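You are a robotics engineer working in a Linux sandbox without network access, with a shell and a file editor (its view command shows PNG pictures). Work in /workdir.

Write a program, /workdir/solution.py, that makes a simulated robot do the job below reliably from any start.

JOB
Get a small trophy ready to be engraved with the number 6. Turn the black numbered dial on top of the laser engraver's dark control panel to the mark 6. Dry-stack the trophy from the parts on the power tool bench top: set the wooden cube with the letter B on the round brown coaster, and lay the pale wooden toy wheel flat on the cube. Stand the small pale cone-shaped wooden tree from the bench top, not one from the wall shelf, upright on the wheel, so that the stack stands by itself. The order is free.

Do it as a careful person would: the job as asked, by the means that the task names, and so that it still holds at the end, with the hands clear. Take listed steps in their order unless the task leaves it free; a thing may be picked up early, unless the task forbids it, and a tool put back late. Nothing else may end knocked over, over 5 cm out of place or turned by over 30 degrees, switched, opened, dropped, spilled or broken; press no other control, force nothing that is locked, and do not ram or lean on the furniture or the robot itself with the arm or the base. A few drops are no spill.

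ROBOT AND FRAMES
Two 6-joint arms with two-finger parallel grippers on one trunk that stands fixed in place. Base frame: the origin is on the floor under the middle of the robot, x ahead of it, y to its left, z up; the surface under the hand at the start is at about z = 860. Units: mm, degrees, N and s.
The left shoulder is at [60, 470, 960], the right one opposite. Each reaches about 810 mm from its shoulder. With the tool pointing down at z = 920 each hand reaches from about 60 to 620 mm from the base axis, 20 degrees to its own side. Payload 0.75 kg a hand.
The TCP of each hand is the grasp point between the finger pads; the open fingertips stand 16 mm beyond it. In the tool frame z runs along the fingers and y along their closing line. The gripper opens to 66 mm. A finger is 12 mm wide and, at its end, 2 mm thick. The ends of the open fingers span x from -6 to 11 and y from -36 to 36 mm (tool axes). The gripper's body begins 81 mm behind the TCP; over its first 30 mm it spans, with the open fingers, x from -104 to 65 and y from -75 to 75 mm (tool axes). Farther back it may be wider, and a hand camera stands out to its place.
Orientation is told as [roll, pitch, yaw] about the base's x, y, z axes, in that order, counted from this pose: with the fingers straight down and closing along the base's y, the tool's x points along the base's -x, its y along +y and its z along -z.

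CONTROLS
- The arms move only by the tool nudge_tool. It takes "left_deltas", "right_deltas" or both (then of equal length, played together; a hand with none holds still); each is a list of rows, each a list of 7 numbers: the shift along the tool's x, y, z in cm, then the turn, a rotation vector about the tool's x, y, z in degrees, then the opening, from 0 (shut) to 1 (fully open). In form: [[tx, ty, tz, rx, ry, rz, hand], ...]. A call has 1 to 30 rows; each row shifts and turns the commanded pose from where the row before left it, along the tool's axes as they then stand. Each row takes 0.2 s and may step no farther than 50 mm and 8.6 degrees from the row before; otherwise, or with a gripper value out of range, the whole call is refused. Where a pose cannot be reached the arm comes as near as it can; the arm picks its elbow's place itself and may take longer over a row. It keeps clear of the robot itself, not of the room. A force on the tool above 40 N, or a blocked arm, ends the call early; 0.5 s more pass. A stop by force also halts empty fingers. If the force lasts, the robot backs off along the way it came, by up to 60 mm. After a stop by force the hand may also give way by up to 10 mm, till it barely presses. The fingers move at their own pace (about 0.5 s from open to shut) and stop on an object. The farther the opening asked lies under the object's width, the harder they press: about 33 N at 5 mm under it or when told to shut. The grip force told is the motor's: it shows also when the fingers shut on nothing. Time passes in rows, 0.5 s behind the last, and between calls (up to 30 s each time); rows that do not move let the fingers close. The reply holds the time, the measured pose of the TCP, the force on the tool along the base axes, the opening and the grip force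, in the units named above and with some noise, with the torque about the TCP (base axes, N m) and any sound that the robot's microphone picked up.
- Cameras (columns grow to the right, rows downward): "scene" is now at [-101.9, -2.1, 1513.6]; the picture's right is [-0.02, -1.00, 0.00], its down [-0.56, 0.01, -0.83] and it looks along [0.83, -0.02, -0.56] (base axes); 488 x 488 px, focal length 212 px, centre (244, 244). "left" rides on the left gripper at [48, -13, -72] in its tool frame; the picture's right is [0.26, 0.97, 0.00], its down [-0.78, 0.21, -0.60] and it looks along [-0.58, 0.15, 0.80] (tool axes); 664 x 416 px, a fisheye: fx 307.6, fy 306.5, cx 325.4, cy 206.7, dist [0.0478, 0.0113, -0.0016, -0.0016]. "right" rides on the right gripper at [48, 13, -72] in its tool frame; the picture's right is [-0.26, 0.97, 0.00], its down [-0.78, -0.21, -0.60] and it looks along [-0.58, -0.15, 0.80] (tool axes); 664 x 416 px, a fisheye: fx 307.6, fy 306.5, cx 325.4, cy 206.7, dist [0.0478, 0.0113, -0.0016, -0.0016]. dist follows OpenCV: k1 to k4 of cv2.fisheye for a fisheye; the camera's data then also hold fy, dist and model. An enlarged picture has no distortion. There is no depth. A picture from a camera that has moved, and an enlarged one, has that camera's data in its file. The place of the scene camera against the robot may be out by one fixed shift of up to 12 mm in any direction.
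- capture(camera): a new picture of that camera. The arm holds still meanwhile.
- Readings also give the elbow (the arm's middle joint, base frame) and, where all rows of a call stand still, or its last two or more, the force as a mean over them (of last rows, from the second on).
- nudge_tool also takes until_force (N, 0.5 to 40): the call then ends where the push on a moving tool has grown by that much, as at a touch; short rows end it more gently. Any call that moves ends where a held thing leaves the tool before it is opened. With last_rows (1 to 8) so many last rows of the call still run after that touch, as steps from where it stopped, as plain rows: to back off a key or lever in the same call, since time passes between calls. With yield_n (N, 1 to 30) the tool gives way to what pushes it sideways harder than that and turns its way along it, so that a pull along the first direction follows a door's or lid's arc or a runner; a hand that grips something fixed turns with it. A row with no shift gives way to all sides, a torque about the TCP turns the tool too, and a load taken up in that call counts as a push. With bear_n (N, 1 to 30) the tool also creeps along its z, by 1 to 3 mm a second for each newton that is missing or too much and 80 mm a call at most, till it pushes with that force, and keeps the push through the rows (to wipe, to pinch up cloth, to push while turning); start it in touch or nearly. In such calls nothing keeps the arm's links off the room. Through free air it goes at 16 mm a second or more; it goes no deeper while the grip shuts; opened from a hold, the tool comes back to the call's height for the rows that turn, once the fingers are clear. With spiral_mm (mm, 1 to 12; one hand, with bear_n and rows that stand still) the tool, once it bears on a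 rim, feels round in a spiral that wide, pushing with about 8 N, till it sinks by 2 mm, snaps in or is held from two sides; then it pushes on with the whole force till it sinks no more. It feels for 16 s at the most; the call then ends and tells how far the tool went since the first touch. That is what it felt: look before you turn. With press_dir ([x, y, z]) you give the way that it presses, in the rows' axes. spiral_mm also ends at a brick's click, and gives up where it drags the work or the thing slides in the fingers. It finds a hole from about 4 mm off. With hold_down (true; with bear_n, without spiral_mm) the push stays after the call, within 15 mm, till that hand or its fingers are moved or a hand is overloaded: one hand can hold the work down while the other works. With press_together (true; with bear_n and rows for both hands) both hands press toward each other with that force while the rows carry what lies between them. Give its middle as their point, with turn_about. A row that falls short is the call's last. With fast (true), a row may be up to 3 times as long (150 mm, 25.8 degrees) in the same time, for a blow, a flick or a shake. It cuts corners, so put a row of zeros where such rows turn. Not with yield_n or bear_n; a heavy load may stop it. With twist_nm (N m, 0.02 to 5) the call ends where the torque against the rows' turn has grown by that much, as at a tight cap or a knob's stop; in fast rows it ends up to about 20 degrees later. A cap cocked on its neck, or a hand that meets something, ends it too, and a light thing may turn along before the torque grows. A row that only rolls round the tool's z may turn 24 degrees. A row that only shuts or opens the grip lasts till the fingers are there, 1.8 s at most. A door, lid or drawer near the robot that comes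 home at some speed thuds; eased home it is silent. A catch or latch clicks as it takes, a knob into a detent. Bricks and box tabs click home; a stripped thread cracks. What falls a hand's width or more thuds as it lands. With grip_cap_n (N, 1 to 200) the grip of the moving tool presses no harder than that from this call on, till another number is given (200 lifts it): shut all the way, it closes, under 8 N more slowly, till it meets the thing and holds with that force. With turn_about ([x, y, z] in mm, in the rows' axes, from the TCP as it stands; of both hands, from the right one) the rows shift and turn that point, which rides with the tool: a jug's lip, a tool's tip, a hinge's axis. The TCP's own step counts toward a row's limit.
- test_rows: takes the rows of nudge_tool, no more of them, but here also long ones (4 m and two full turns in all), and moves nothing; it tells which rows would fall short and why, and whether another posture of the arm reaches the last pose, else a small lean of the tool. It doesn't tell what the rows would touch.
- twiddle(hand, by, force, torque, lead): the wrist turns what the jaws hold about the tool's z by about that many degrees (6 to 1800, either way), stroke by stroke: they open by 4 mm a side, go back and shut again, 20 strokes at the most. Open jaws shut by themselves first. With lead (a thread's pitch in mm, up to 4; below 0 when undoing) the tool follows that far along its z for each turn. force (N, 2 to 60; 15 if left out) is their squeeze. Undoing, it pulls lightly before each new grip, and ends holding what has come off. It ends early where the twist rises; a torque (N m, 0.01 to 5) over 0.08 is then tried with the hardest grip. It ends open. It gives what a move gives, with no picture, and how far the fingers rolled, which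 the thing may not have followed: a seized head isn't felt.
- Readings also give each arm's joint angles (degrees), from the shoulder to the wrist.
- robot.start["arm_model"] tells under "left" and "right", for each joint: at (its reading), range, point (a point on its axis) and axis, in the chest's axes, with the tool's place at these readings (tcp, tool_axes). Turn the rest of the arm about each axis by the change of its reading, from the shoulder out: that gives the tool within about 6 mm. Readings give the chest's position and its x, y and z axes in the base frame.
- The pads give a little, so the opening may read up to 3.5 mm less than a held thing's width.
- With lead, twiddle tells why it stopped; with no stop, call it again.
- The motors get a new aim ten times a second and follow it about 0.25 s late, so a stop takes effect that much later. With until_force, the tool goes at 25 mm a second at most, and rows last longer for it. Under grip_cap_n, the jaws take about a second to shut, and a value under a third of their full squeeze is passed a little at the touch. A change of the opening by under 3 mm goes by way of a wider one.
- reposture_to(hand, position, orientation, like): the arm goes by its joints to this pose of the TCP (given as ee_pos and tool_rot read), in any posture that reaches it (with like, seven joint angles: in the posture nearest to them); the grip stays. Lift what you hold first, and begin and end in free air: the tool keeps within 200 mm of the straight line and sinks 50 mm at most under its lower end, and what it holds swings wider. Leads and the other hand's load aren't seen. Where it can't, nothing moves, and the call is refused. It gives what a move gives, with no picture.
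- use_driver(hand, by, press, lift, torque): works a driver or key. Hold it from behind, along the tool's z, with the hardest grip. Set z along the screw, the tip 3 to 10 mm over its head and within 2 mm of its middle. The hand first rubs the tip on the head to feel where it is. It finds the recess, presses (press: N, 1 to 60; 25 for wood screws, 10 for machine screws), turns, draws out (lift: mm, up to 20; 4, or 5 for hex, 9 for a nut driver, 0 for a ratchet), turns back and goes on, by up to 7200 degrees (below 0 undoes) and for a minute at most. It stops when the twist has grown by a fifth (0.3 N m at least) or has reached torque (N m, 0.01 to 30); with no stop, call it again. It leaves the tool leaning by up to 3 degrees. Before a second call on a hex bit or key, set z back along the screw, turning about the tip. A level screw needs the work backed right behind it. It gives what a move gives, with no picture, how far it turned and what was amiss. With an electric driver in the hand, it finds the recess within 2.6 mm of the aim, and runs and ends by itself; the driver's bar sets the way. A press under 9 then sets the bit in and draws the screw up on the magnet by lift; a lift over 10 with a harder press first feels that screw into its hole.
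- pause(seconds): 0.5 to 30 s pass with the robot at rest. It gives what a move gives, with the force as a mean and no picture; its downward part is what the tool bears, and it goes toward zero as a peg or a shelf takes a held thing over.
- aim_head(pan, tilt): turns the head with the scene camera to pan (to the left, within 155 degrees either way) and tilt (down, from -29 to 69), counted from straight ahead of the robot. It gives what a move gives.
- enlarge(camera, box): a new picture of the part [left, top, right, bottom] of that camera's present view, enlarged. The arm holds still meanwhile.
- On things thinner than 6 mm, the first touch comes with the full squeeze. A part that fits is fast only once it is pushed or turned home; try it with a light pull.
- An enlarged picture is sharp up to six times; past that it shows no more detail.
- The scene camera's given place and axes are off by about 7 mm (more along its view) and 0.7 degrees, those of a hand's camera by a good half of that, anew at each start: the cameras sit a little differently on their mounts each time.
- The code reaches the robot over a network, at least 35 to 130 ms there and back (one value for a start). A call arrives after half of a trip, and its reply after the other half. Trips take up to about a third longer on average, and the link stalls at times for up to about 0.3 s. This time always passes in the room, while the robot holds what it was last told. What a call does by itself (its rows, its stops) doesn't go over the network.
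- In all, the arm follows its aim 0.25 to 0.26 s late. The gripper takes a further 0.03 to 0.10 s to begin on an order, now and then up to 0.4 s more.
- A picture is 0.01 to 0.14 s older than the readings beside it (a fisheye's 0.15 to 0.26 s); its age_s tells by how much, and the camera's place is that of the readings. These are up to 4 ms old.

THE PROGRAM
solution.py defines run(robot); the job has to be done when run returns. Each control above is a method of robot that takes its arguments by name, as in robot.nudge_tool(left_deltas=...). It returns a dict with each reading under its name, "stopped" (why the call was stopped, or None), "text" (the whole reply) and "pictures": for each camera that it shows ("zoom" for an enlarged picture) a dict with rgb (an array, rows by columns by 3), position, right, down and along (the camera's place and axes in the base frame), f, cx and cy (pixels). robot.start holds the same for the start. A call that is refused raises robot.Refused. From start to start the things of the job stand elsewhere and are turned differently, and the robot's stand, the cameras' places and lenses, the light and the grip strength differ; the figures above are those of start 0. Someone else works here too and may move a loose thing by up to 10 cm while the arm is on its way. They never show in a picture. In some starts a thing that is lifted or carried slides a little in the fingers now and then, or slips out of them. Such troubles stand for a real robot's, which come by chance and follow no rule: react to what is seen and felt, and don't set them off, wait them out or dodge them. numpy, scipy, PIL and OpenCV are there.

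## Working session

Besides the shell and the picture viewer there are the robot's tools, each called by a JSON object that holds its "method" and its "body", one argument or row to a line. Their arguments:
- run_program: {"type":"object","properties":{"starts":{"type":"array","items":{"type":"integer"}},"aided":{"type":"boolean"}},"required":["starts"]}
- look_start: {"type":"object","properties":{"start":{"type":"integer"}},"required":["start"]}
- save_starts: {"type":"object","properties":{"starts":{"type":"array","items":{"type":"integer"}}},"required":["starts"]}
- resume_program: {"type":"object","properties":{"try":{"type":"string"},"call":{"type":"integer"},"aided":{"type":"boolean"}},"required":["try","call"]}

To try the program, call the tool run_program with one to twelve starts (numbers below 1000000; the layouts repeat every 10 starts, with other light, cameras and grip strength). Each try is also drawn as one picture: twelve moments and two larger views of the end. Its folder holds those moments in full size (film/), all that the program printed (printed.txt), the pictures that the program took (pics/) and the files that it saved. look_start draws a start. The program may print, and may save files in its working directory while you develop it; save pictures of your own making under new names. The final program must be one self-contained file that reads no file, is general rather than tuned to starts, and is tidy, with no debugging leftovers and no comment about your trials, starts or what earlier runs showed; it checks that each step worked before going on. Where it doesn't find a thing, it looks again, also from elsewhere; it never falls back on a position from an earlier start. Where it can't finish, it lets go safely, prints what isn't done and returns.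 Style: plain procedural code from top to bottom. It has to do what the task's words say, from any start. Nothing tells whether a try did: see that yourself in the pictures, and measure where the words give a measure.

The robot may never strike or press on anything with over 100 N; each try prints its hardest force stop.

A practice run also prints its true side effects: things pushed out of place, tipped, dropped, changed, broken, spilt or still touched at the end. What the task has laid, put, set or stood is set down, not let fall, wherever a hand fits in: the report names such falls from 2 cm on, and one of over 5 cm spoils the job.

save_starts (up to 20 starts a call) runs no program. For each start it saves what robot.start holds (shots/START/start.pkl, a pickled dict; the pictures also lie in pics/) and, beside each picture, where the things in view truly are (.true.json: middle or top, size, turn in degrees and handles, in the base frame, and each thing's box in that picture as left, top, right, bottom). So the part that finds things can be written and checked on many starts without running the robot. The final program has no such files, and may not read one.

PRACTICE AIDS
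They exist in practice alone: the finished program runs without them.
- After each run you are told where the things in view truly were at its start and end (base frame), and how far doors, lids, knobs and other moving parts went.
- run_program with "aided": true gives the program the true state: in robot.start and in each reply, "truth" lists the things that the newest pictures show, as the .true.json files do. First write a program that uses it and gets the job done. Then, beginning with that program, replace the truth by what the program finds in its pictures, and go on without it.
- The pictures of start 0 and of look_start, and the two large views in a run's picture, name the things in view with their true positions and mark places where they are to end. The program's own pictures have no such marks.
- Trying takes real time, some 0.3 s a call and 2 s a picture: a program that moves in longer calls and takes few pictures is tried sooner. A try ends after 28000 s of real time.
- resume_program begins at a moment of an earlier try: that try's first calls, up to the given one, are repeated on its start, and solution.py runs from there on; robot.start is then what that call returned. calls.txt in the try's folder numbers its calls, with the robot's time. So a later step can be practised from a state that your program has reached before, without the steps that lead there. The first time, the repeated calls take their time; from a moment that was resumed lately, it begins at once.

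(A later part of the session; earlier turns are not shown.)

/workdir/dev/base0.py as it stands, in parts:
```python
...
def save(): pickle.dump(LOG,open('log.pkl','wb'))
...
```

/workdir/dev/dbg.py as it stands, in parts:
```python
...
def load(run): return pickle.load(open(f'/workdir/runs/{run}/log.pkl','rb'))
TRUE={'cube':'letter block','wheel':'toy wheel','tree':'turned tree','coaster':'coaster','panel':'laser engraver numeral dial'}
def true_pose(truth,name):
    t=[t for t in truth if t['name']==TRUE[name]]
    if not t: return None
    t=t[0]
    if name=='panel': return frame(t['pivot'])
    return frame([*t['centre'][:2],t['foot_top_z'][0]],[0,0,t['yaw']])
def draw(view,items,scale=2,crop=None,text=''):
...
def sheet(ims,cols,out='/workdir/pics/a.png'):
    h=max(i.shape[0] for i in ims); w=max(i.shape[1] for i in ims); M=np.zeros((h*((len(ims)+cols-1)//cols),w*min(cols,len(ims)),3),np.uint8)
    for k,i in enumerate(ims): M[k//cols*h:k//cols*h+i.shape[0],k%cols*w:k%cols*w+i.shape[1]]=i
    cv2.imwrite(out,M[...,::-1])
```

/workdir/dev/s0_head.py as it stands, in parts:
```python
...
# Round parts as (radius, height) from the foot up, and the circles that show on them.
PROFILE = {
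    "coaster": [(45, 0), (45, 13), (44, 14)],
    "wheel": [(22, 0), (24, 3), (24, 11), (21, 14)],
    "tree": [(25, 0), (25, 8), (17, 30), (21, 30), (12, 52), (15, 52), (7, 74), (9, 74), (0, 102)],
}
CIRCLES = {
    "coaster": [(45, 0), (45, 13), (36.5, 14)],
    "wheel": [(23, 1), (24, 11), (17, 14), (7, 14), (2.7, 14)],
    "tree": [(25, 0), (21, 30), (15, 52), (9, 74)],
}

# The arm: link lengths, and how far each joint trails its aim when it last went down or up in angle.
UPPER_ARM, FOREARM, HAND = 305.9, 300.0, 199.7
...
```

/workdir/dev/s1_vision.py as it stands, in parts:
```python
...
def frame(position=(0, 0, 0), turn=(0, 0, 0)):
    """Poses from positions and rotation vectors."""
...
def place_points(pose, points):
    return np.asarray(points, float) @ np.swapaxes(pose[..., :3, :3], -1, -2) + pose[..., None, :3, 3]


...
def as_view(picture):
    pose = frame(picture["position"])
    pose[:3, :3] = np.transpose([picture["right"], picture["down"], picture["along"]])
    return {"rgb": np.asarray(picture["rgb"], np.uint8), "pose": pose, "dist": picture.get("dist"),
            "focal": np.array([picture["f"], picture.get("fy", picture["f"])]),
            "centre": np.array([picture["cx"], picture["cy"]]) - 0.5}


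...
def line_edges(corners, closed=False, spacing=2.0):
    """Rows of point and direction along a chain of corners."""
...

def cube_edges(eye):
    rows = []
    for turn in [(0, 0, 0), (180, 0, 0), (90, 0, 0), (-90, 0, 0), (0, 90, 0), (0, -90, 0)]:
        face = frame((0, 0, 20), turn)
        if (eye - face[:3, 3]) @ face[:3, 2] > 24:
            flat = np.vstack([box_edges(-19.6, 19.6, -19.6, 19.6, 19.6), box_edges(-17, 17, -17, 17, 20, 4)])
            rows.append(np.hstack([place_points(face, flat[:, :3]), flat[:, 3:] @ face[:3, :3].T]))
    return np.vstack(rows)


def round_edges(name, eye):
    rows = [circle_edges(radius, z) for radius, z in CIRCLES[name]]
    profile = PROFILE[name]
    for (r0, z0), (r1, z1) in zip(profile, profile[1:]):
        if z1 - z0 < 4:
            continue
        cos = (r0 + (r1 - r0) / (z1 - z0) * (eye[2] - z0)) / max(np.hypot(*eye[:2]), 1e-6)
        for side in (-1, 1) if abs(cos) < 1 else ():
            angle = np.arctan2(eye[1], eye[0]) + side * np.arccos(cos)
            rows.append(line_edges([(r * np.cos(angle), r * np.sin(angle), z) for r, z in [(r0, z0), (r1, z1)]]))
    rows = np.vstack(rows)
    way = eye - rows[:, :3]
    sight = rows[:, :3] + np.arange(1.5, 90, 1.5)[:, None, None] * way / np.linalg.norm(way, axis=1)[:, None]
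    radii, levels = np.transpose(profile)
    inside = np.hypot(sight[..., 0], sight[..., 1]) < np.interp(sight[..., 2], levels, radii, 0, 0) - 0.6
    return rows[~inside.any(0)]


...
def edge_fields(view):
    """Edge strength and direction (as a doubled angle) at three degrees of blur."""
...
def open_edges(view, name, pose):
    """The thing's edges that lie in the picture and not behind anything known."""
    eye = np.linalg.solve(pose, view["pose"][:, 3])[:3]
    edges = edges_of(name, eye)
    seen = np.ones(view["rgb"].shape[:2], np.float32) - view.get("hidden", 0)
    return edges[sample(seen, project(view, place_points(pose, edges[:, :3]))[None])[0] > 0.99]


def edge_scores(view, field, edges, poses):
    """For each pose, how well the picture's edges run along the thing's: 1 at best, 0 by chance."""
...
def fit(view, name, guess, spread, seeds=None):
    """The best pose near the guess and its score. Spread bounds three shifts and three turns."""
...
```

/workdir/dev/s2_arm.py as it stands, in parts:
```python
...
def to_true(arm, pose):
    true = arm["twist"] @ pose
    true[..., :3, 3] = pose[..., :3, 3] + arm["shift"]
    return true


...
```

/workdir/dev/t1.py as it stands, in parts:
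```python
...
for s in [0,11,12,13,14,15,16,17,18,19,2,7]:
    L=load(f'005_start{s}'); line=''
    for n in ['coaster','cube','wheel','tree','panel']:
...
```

View /workdir/pics/a.png

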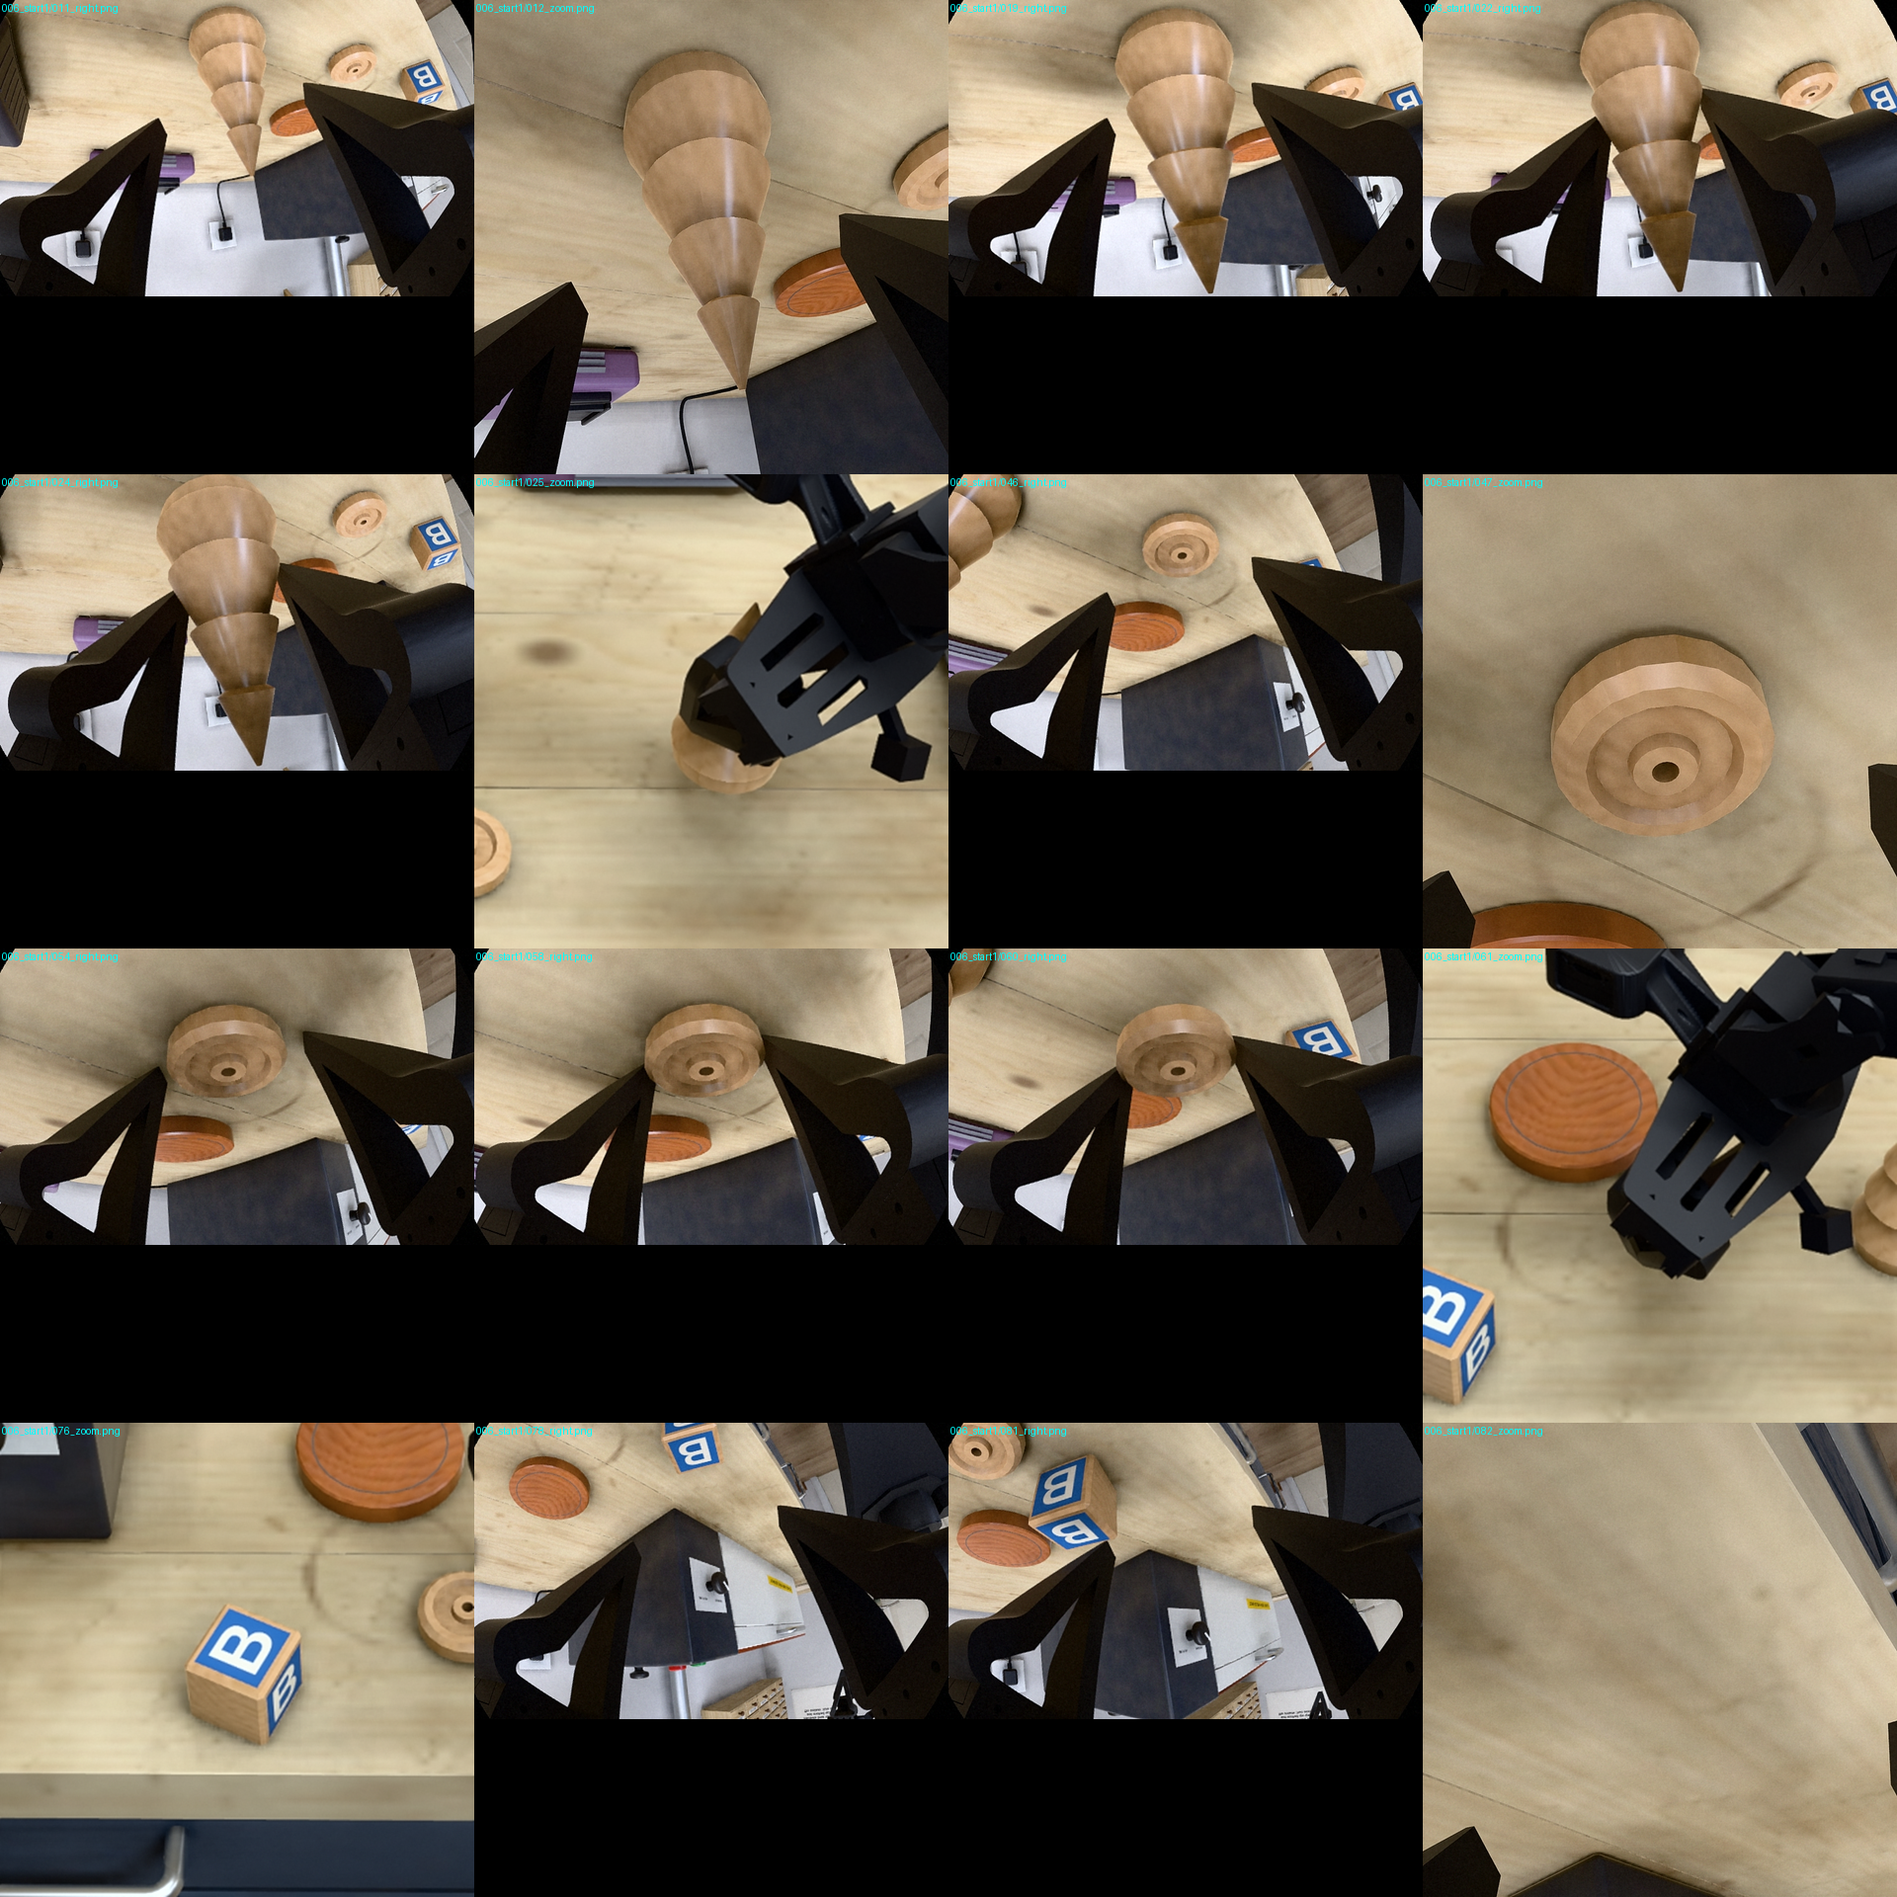

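```bash
cd /workdir/dev; cat > /tmp/x.py <<'E'
exec(open('s0_head.py').read()+open('s1_vision.py').read()+open('s2_arm.py').read()+open('dbg.py').read())
L=load('006_start1')
for e in L:
    if 'truth' in e and e.get('pictures'):
        print(e.get('n'),e['tag'],[(t['name'][:8],t['centre'],t.get('tilt'),t['foot_top_z'],t['yaw']) for t in e['truth'] if t['name'] in (TRUE['tree'],TRUE['wheel'],TRUE['cube'])])
print([t for t in L[0]['truth'] if t['name'] in TRUE.values()])
E
python3 /tmp/x.py | cut -c1-330
```

```text
None start [('letter b', [309.0, 55.0, 880.0], 0, [860.0, 900.0], -25.0), ('toy whee', [350.0, -50.0, 867.0], 0, [860.0, 874.0], 90.0), ('turned t', [380.0, -170.0, 911.0], 0, [860.0, 962.0], 90.0)]
2 capture [('letter b', [309.0, 55.0, 880.0], 0, [860.0, 900.0], -25.0), ('toy whee', [350.0, -50.0, 867.0], 0, [860.0, 874.0], 90.0), ('turned t', [380.0, -170.0, 911.0], 0, [860.0, 962.0], 90.0)]
3 enlarge [('letter b', [309.0, 55.0, 880.0], 0, [860.0, 900.0], -25.0), ('toy whee', [350.0, -50.0, 867.0], 0, [860.0, 874.0], 90.0), ('turned t', [380.0, -170.0, 911.0], 0, [860.0, 962.0], 90.0)]
4 enlarge [('letter b', [309.0, 55.0, 880.0], 0, [860.0, 900.0], -25.0), ('toy whee', [350.0, -50.0, 867.0], 0, [860.0, 874.0], 90.0), ('turned t', [380.0, -170.0, 911.0], 0, [860.0, 962.0], 90.0)]
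6 enlarge [('letter b', [309.0, 55.0, 880.0], 0, [860.0, 900.0], -25.0), ('toy whee', [350.0, -50.0, 867.0], 0, [860.0, 874.0], 90.0), ('turned t', [380.0, -170.0, 911.0], 0, [860.0, 962.0], 90.0)]
8 capture [('letter b', [309.0, 55.0, 880.0], 0, [860.0, 900.0], -25.0), ('toy whee', [350.0, -50.0, 867.0], 0, [860.0, 874.0], 90.0), ('turned t', [380.0, -170.0, 911.0], 0, [860.0, 962.0], 90.0)]
10 capture [('letter b', [309.0, 55.0, 880.0], 0, [860.0, 900.0], -25.0), ('toy whee', [350.0, -50.0, 867.0], 0, [860.0, 874.0], 90.0), ('turned t', [380.0, -170.0, 911.0], 0, [860.0, 962.0], 90.0)]
11 enlarge [('letter b', [309.0, 55.0, 880.0], 0, [860.0, 900.0], -25.0), ('toy whee', [350.0, -50.0, 867.0], 0, [860.0, 874.0], 90.0), ('turned t', [380.0, -170.0, 911.0], 0, [860.0, 962.0], 90.0)]
17 capture [('letter b', [309.0, 55.0, 880.0], 0, [860.0, 900.0], -25.0), ('toy whee', [350.0, -50.0, 867.0], 0, [860.0, 874.0], 90.0), ('turned t', [380.0, -170.0, 911.0], 0, [860.0, 962.0], 90.0)]
19 capture [('letter b', [309.0, 55.0, 880.0], 0, [860.0, 900.0], -25.0), ('toy whee', [350.0, -50.0, 867.0], 0, [860.0, 874.0], 90.0), ('turned t', [379.0, -173.0, 911.0], 1, [860.0, 963.0], 96.0)]
21 capture [('letter b', [309.0, 55.0, 880.0], 0, [860.0, 900.0], -25.0), ('toy whee', [350.0, -50.0, 867.0], 0, [860.0, 874.0], 90.0), ('turned t', [377.0, -174.0, 959.0], 1, [907.0, 1010.0], 97.0)]
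22 enlarge [('letter b', [309.0, 55.0, 880.0], 0, [860.0, 900.0], -25.0), ('toy whee', [350.0, -50.0, 867.0], 0, [860.0, 874.0], 90.0), ('turned t', [377.0, -174.0, 959.0], 1, [908.0, 1011.0], 97.0)]
35 enlarge [('letter b', [309.0, 55.0, 880.0], 0, [860.0, 900.0], -25.0), ('toy whee', [350.0, -50.0, 867.0], 0, [860.0, 874.0], 90.0), ('turned t', [380.0, -171.0, 911.0], 0, [860.0, 962.0], 98.0)]
37 capture [('letter b', [309.0, 55.0, 880.0], 0, [860.0, 900.0], -25.0), ('toy whee', [350.0, -50.0, 867.0], 0, [860.0, 874.0], 90.0), ('turned t', [380.0, -171.0, 911.0], 0, [860.0, 962.0], 98.0)]
39 capture [('letter b', [309.0, 55.0, 880.0], 0, [860.0, 900.0], -25.0), ('toy whee', [350.0, -50.0, 867.0], 0, [860.0, 874.0], 90.0), ('turned t', [380.0, -171.0, 911.0], 0, [860.0, 962.0], 98.0)]
40 enlarge [('letter b', [309.0, 55.0, 880.0], 0, [860.0, 900.0], -25.0), ('toy whee', [350.0, -50.0, 867.0], 0, [860.0, 874.0], 90.0), ('turned t', [380.0, -171.0, 911.0], 0, [860.0, 962.0], 98.0)]
46 capture [('letter b', [309.0, 55.0, 880.0], 0, [860.0, 900.0], -25.0), ('toy whee', [350.0, -50.0, 867.0], 0, [860.0, 874.0], 90.0), ('turned t', [380.0, -171.0, 911.0], 0, [860.0, 962.0], 98.0)]
49 capture [('letter b', [309.0, 55.0, 880.0], 0, [860.0, 900.0], -25.0), ('toy whee', [351.0, -51.0, 867.0], 0, [860.0, 874.0], 91.0), ('turned t', [380.0, -171.0, 911.0], 0, [860.0, 962.0], 98.0)]
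51 capture [('letter b', [309.0, 55.0, 880.0], 0, [860.0, 900.0], -25.0), ('toy whee', [350.0, -54.0, 908.0], 1, [900.0, 916.0], 92.0), ('turned t', [380.0, -171.0, 911.0], 0, [860.0, 962.0], 98.0)]
52 enlarge [('letter b', [309.0, 55.0, 880.0], 0, [860.0, 900.0], -25.0), ('toy whee', [350.0, -54.0, 909.0], 1, [901.0, 917.0], 92.0), ('turned t', [380.0, -171.0, 911.0], 0, [860.0, 962.0], 98.0)]
64 enlarge [('letter b', [309.0, 55.0, 880.0], 0, [860.0, 900.0], -25.0), ('toy whee', [351.0, -49.0, 867.0], 0, [860.0, 874.0], 93.0), ('turned t', [380.0, -171.0, 911.0], 0, [860.0, 962.0], 98.0)]
66 capture [('letter b', [309.0, 55.0, 880.0], 0, [860.0, 900.0], -25.0), ('toy whee', [351.0, -49.0, 867.0], 0, [860.0, 874.0], 93.0), ('turned t', [380.0, -171.0, 911.0], 0, [860.0, 962.0], 98.0)]
68 capture [('letter b', [366.0, 7.0, 880.0], 0, [860.0, 900.0], -29.0), ('toy whee', [351.0, -49.0, 867.0], 0, [860.0, 874.0], 93.0), ('turned t', [380.0, -171.0, 911.0], 0, [860.0, 962.0], 98.0)]
69 enlarge [('letter b', [376.0, -1.0, 880.0], 0, [860.0, 900.0], -29.0), ('toy whee', [351.0, -49.0, 867.0], 0, [860.0, 874.0], 93.0), ('turned t', [380.0, -171.0, 911.0], 0, [860.0, 962.0], 98.0)]
73 capture [('letter b', [376.0, -1.0, 880.0], 0, [860.0, 900.0], -29.0), ('toy whee', [351.0, -49.0, 867.0], 0, [860.0, 874.0], 93.0), ('turned t', [380.0, -171.0, 911.0], 0, [860.0, 962.0], 98.0)]
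75 capture [('letter b', [376.0, -1.0, 880.0], 0, [860.0, 900.0], -29.0), ('toy whee', [351.0, -49.0, 867.0], 0, [860.0, 874.0], 93.0), ('turned t', [380.0, -171.0, 911.0], 0, [860.0, 962.0], 98.0)]
77 capture [('letter b', [376.0, -1.0, 880.0], 0, [860.0, 900.0], -29.0), ('toy whee', [351.0, -49.0, 867.0], 0, [860.0, 874.0], 93.0), ('turned t', [380.0, -171.0, 911.0], 0, [860.0, 962.0], 98.0)]
78 enlarge [('letter b', [376.0, -1.0, 880.0], 0, [860.0, 900.0], -29.0), ('toy whee', [351.0, -49.0, 867.0], 0, [860.0, 874.0], 93.0), ('turned t', [380.0, -171.0, 911.0], 0, [860.0, 962.0], 98.0)]
[{'name': 'laser engraver numeral dial', 'centre': [560.0, 180.0, 1064.0], 'handles': [[560.0, 180.0, 1068.0]], 'moves': 'turns', 'axis': [0.0, 0.0, -1.0], 'pivot': [560.0, 180.0, 1050.0], 'now': 90.0, 'shut_open': [0.0, 270.0]}, {'name': 'letter block', 'centre': [309.0, 55.0, 880.0], 'size': [40.0, 40.0, 40.0], 'yaw': -25.0, '
```

```bash
cd /workdir/dev
cat t4.py; cat > /tmp/x.py <<'E'
exec(open('s0_head.py').read()+open('s1_vision.py').read()+open('s2_arm.py').read()+open('dbg.py').read())
L=load('006_start1')
for t in L[0]['truth']: print({k:v for k,v in t.items() if k!='box'})
E
python3 /tmp/x.py | cut -c1-260
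```

```text
for f in ['s0_head.py','s1_vision.py','s2_arm.py','dbg.py']: exec(open('/workdir/dev/'+f).read())
X=pickle.load(open('mounts.pkl','rb')); k=0; out=[]
for s in range(20):
    d=pickle.load(open(f'/workdir/shots/{s}/start.pkl','rb'))
    for h in('left','right'):
        a=new_arm(d,h); c=a['camera'].copy(); v=dict(as_view(d['pictures'][h]),pose=c); ok=calibrate_camera(a,d['pictures'][h])
        ref=frame(X[k,:3])@c@frame(turn=X[k,3:]); k+=1
        tip=np.array([3,0,15,1.]); err=(ref@np.linalg.inv(a['camera'])@tip-tip)[:3]
        out.append([*err,fit(dict(v,pose=a['camera']),'fingers',np.eye(4),[1,1,1,0,0,0])[1],ok])
        q=joints(a,a['read']); assert np.allclose(pose_from_joints(a,q),a['read'],atol=1e-6)
out=np.array(out); print(np.abs(out).max(0),out.min(0),out.std(0),out.mean(0)); print(q,d['right_joint angles'],lean_of(leaning([0,0,0],50,30)))
{'name': 'laser engraver numeral dial', 'centre': [560.0, 180.0, 1064.0], 'handles': [[560.0, 180.0, 1068.0]], 'moves': 'turns', 'axis': [0.0, 0.0, -1.0], 'pivot': [560.0, 180.0, 1050.0], 'now': 90.0, 'shut_open': [0.0, 270.0]}
{'name': 'letter block', 'centre': [309.0, 55.0, 880.0], 'size': [40.0, 40.0, 40.0], 'yaw': -25.0, 'tilt': 0, 'foot_top_z': [860.0, 900.0]}
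{'name': 'coaster', 'centre': [458.0, -7.0, 867.0], 'size': [90.0, 90.0, 14.0], 'yaw': -18.0, 'tilt': 0, 'foot_top_z': [860.0, 874.0]}
{'name': 'toy wheel', 'centre': [350.0, -50.0, 867.0], 'size': [48.0, 48.0, 14.0], 'yaw': 90.0, 'tilt': 0, 'foot_top_z': [860.0, 874.0]}
{'name': 'turned tree', 'centre': [380.0, -170.0, 911.0], 'size': [53.0, 50.0, 102.0], 'yaw': 90.0, 'tilt': 0, 'foot_top_z': [860.0, 962.0]}
{'name': 'laser engraver lid', 'centre': [546.0, 450.0, 1041.0], 'handles': [[366.0, 450.0, 1028.0]], 'moves': 'turns', 'axis': [0.0, 1.0, 0.0], 'pivot': [728.0, 450.0, 1050.0], 'now': -0.0, 'shut_open': [0.0, 92.0]}
{'name': 'battery pack release button', 'centre': [385.0, -345.0, 882.0], 'handles': [[380.0, -345.0, 877.0]], 'moves': 'turns', 'axis': [-0.09, -1.0, 0.0], 'pivot': [384.0, -345.0, 892.0], 'now': -0.0, 'shut_open': [0.0, 12.0]}
{'name': 'battery pack', 'centre': [468.0, -530.0, 897.0], 'size': [74.0, 112.0, 52.0], 'yaw': -139.0, 'tilt': 90, 'foot_top_z': [860.0, 934.0]}
{'name': 'battery pack', 'centre': [440.0, -350.0, 886.0], 'size': [74.0, 112.0, 52.0], 'yaw': -95.0, 'tilt': 0, 'foot_top_z': [860.0, 912.0]}
{'name': 'laser engraver mode dial', 'centre': [386.0, 180.0, 960.0], 'handles': [[382.0, 180.0, 960.0]], 'moves': 'turns', 'axis': [1.0, 0.0, 0.0], 'pivot': [400.0, 180.0, 960.0], 'now': -0.0, 'shut_open': [0.0, 90.0]}
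{'name': 'cordless drill trigger', 'centre': [588.0, -563.0, 897.0], 'handles': [[588.0, -571.0, 897.0]], 'moves': 'slides', 'axis': [0.0, 1.0, 0.0], 'now': -0.0, 'shut_open': [0.0, 8.0]}
{'name': 'cordless drill', 'centre': [580.0, -560.0, 897.0], 'size': [74.0, 169.0, 182.0], 'yaw': -83.0, 'tilt': 90, 'foot_top_z': [860.0, 934.0], 'handles': [[570.0, -527.0, 897.0]]}
```

```bash
cd /workdir; python3 -c "
from PIL import Image
a=Image.open('runs/006_start1/pics/012_zoom.png'); b=Image.open('runs/006_start1/pics/047_zoom.png'); print(a.size,b.size)
c=Image.new('RGB',(a.width+b.width,max(a.height,b.height))); c.paste(a,(0,0)); c.paste(b,(a.width,0)); c.save('pics/a.png')"
```

```text
(664, 664) (664, 664)
```

View /workdir/pics/a.png

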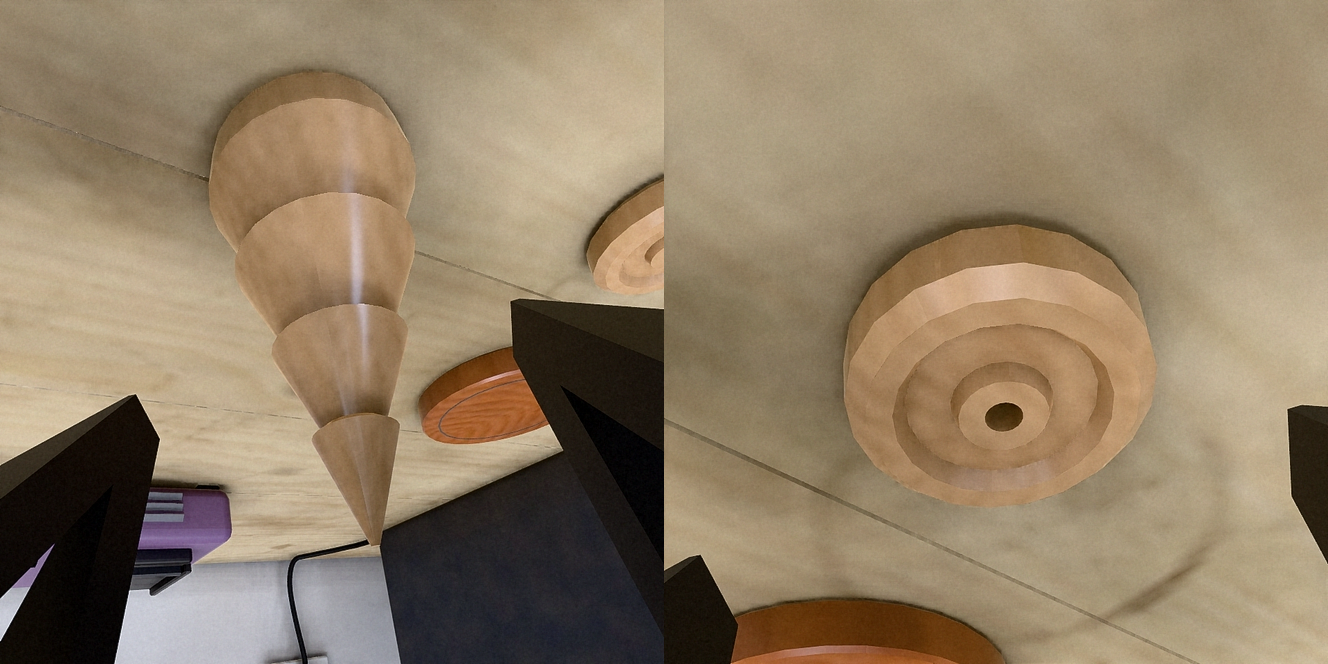

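```bash
cd /workdir/dev; cat > an5.py <<'E'
for f in ['s0_head.py','s1_vision.py','s2_arm.py','dbg.py']: exec(open('/workdir/dev/'+f).read())
from scipy.optimize import minimize
L=load('006_start1'); views={'tree':[],'wheel':[]}
for i,e in enumerate(L):
    if e['tag']=='big':
        z=as_view(L[i-1]['pictures']['zoom']); w=as_view(L[i-2]['pictures']['right']); o=L[i+1]
        arm=dict(twist=e['twist'],shift=e['shift']); cam=to_true(arm,e['rd'])@e['camera']
        z['pose']=cam@np.linalg.inv(w['pose'])@z['pose']; w['pose']=cam
        if o['name'] in views: views[o['name']]+=[(z,o['pose']),(w,o['pose'])]
for s in (0,11,12,13,14,15):
    M=load(f'005_start{s}')
    for n in views:
        for e in M:
            if e['tag']=='zoom '+TRUE[n]:
                v=as_view(e['pictures']['zoom']); views[n].append((v,fit(v,n,true_pose(M[0]['truth'],n),[30,30,0,0,0,0])[0]))
def set_tree(p):
    r0,b,r1,z1,n1,r2,z2,n2,r3,z3,n3,rt=p
    PROFILE['tree']=[(r0,0),(r0,b),(n1,z1),(r1,z1),(n2,z2),(r2,z2),(n3,z3),(r3,z3),(rt,102)]
    CIRCLES['tree']=[(r0,0),(r0,b),(r1,z1),(r2,z2),(r3,z3)]
def set_wheel(p):
    c,zc,rt,ri,rh,ro,zb=p
    PROFILE['wheel']=[(23.7,zb),(23.7,zc),(rt,14)]
    CIRCLES['wheel']=[(23.7,zb),(23.7,zc),(rt,14),(ri,14),(rh,14),(ro,14)]
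ims=[]
for n,setp,p in [('tree',set_tree,[25.7,10,22,30,17.5,16,53,12,9.5,76,7,.7]),('wheel',set_wheel,[0,11,21,17,7,2.7,2])]:
    p=np.array(p,float); V=views[n]
    for it in range(4):
        setp(p); V=[(v,fit(v,n,P,[4,4,4,1,1,0] if k<2 else [3,3,0,0,0,0])[0]) for k,(v,P) in enumerate(V)]
        def sc(p):
            setp(p); return np.array([edge_scores(v,edge_fields(v)[0 if it<2 and k==0 else 1 if k==0 else 2],open_edges(v,n,P),P[None])[0] for k,(v,P) in enumerate(V)])
        W=np.array([4,2]+[.5]*(len(V)-2))
        for j in range(len(p)):
            ds=np.arange(-2,2.1,.25)*(1 if it<2 else .5); s=[sc(p+d*np.eye(len(p))[j])@W-.002*d*d for d in ds]; p[j]+=ds[np.argmax(s)]
        print(n,p,sc(p))
    ims+=[draw(V[0][0],[(n,V[0][1])],1),draw(V[2][0],[(n,V[2][1])],2,664)]
    print(V[0][1][:3,3]-views[n][0][1][:3,3],V[1][1][:3,3]-views[n][0][1][:3,3])
sheet(ims,2)
E
python3 an5.py
```

```text
tree [26.45  8.5  22.   30.   17.75 15.5  53.25 11.75  9.5  75.75  6.5   0.7 ] [0.25 0.55 0.5  0.45 0.51 0.46 0.54 0.43]
tree [26.45  8.5  22.   30.   16.5  15.75 53.25 11.5   9.5  75.75  5.75  0.7 ] [0.26 0.57 0.51 0.46 0.53 0.48 0.56 0.45]
tree [26.45  8.38 22.   30.   16.62 15.75 53.25 11.38  9.5  75.62  6.12  0.45] [0.39 0.58 0.51 0.46 0.53 0.48 0.56 0.45]
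tree [26.45  8.38 22.   30.   16.62 15.75 53.25 10.62  9.5  75.5   6.12  0.45] [0.39 0.58 0.51 0.47 0.54 0.48 0.55 0.45]
[-0.14  1.57  1.92] [0.16 1.71 1.12]
wheel [ 0.   10.75 21.   16.75  7.    2.45  2.5 ] [0.2  0.58 0.51 0.54 0.56 0.57 0.55 0.57]
wheel [ 0.   10.75 21.   16.75  7.    2.45  2.5 ] [0.22 0.59 0.51 0.54 0.57 0.57 0.55 0.58]
wheel [ 0.   10.88 20.88 16.75  7.    2.7   2.75] [0.35 0.59 0.49 0.53 0.56 0.56 0.53 0.58]
wheel [ 0.   10.88 20.88 16.75  7.    2.7   2.75] [0.35 0.59 0.49 0.54 0.56 0.57 0.54 0.58]
[-0.69 -0.88  1.38] [-0.65 -0.91  1.13]
```

View /workdir/pics/a.png

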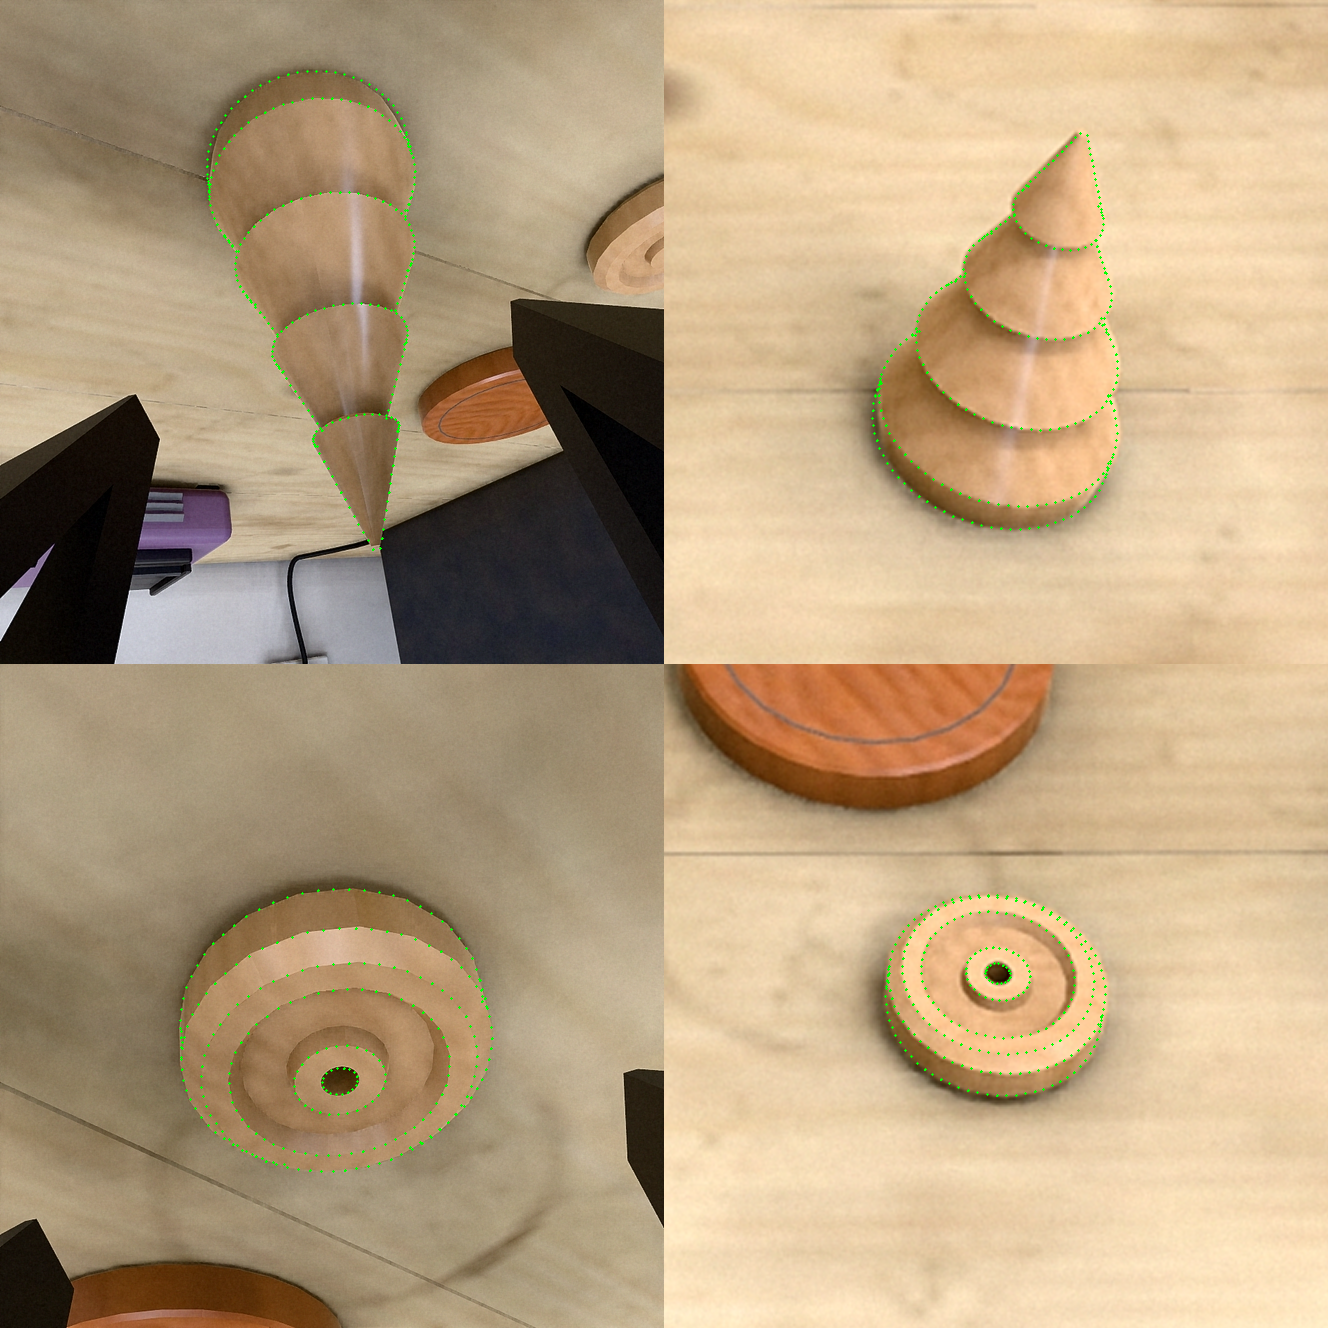

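```bash
cd /workdir/dev; python3 - <<'E'
import re
s=open('s0_head.py').read()
a=s.index('PROFILE = {'); b=s.index('# The arm:')
s=s[:a]+'''PROFILE = {
    "coaster": [(44.7, 0), (44.7, 13), (44, 14)],
    "wheel": [(20.9, 0), (23.7, 2.8), (23.7, 10.9), (20.9, 14)],
    "tree": [(26, 0), (26, 8.4), (16.5, 30), (22, 30), (11, 53.2), (15.8, 53.2), (6, 75.6), (9.5, 75.6), (0.5, 102)],
}
CIRCLES = {
    "coaster": [(44.7, 0), (44.7, 13), (36.5, 14)],
    "wheel": [(23.7, 2.8), (23.7, 10.9), (20.9, 14), (16.8, 14), (7, 14), (2.7, 14)],
    "tree": [(26, 0), (26, 8.4), (22, 30), (15.8, 53.2), (9.5, 75.6)],
}

'''+s[b:]
open('s0_head.py','w').write(s)
E
cd ..; P=runs/006_start1/pics; python3 -c "
from PIL import Image
a=Image.open('$P/081_right.png').crop((80,20,280,200)).resize((800,720),Image.BICUBIC); b=Image.open('$P/076_zoom.png'); w=b.width; b=b.crop((int(w*.33),int(w*.33),int(w*.7),int(w*.72))).resize((700,720),Image.BICUBIC)
c=Image.new('RGB',(1500,720)); c.paste(a,(0,0)); c.paste(b,(800,0)); c.save('pics/a.png')"
```

```text
(no output)
```

View /workdir/pics/a.png

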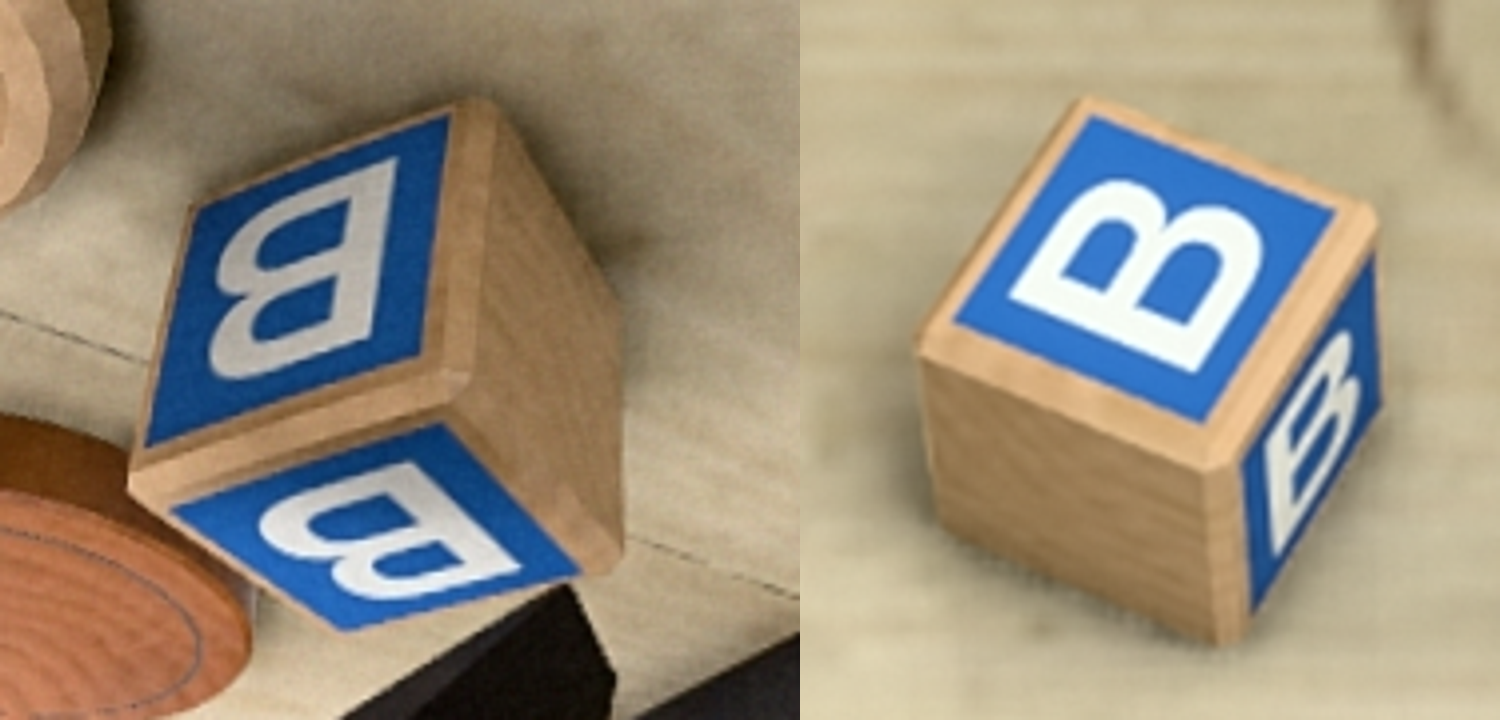

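```bash
cd /workdir/dev; python3 - <<'E'
s=open('s1_vision.py').read()
a=s.index('def cube_edges'); b=s.index('def round_edges')
s=s[:a]+'''def cube_edges(eye):
    """The painted squares' borders on the faces that show, and the outline along the bevels."""
    rows = []
    for turn in [(0, 0, 0), (180, 0, 0), (90, 0, 0), (-90, 0, 0), (0, 90, 0), (0, -90, 0)]:
        for quarter in range(4):
            face = frame((0, 0, 20), turn) @ frame(turn=(0, 0, 90 * quarter))
            out, _, up = (eye - face[:3, 3]) @ face[:3, :3] - (CB, 0, 20)
            if up > 0.2 * np.linalg.norm(eye):
                rows.append(line_edges(place_points(face, [(CP, -CP, 20), (CP, CP, 20)])))
            if (up > 0) != (up + out > 0):
                rows.append(line_edges(place_points(face, [(CB, -CB, 20), (CB, CB, 20)])))
    return np.vstack(rows)


'''+s[b:]
open('s1_vision.py','w').write(s)
E
cat > an6.py <<'E'
for f in ['s0_head.py','s1_vision.py','s2_arm.py','dbg.py']: exec(open('/workdir/dev/'+f).read())
CB,CP=18,16.5
V=[];C=[]
for s in (0,11,12,13,14,15,16,18,19):
    M=load(f'005_start{s}')
    for n,lst in (('cube',V),('coaster',C)):
        for e in M:
            if e['tag']=='zoom '+TRUE[n]:
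                v=as_view(e['pictures']['zoom']); lst.append((v,fit(v,n,true_pose(M[0]['truth'],n),[30,30,0,0,0,5*(n=='cube')])[0]))
for CB,CP in [(18,16),(18,16.3),(18,16.6),(18,17),(17.5,16.5),(18.5,16.5),(19,16.5)]:
    print(CB,CP,np.round([fit(v,'cube',P,[3,3,0,0,0,3])[1] for v,P in V],2),np.mean([fit(v,'cube',P,[3,3,0,0,0,3])[1] for v,P in V]))
CB,CP=18,16.5
ims=[draw(v,[('cube',fit(v,'cube',P,[3,3,0,0,0,3])[0])],2,330) for v,P in V[:8]]
for r,zt,g,r0 in [(44.7,13,36.5,44.7),(44.7,13,36.5,44),(44.7,12.5,36.5,44),(45,12,36.5,44),(44.4,13,36.2,44),(44.7,13,36.2,44),(44.7,13,36.8,44),(44,14,36.5,44),(44,14,36.2,43.5)]:
    PROFILE['coaster']=[(r0,0),(r,zt),(44,14)]; CIRCLES['coaster']=[(r0,0),(r,zt),(g,14)]
    x=[fit(v,'coaster',P,[3,3,0,0,0,0])[1] for v,P in C]; print(r,zt,g,r0,np.round(x,2),np.mean(x))
ims+=[draw(v,[('coaster',fit(v,'coaster',P,[3,3,0,0,0,0])[0])],1.5,330) for v,P in C[:4]]
sheet(ims,4)
E
time python3 an6.py
```

```text
18 16 [0.46 0.45 0.37 0.42 0.42 0.48 0.48 0.36 0.44] 0.4298533097492568
18 16.3 [0.41 0.41 0.35 0.4  0.35 0.42 0.41 0.35 0.42] 0.3903701758853377
18 16.6 [0.38 0.41 0.33 0.39 0.36 0.39 0.38 0.35 0.39] 0.3767895564985848
18 17 [0.36 0.37 0.33 0.41 0.36 0.36 0.37 0.36 0.38] 0.36727696721352
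17.5 16.5 [0.38 0.42 0.36 0.38 0.37 0.42 0.42 0.37 0.38] 0.3881375680869798
18.5 16.5 [0.4  0.4  0.32 0.39 0.36 0.37 0.37 0.33 0.41] 0.3712538268153082
19 16.5 [0.39 0.38 0.3  0.37 0.36 0.39 0.35 0.32 0.39] 0.3621127836199841
44.7 13 36.5 44.7 [0.51 0.57 0.48 0.55 0.51 0.51 0.48 0.53 0.52] 0.5166864611341611
44.7 13 36.5 44 [0.55 0.64 0.53 0.63 0.57 0.58 0.54 0.61 0.59] 0.5820253890850969
44.7 12.5 36.5 44 [0.56 0.67 0.56 0.65 0.62 0.62 0.58 0.68 0.64] 0.6201298299749298
45 12 36.5 44 [0.6  0.69 0.55 0.64 0.59 0.59 0.53 0.61 0.58] 0.5973459455099712
44.4 13 36.2 44 [0.52 0.5  0.47 0.54 0.5  0.54 0.54 0.6  0.57] 0.532536621550222
44.7 13 36.2 44 [0.54 0.59 0.5  0.58 0.53 0.54 0.5  0.58 0.57] 0.546817335835939
44.7 13 36.8 44 [0.6  0.66 0.56 0.65 0.6  0.59 0.54 0.57 0.57] 0.5930832185167602
44 14 36.5 44 [0.47 0.56 0.43 0.56 0.46 0.49 0.47 0.53 0.52] 0.5005138396918478
44 14 36.2 43.5 [0.48 0.47 0.47 0.5  0.46 0.51 0.5  0.5  0.5 ] 0.48777122088357644
real	0m52.217s
user	0m49.453s
sys	0m3.482s
```

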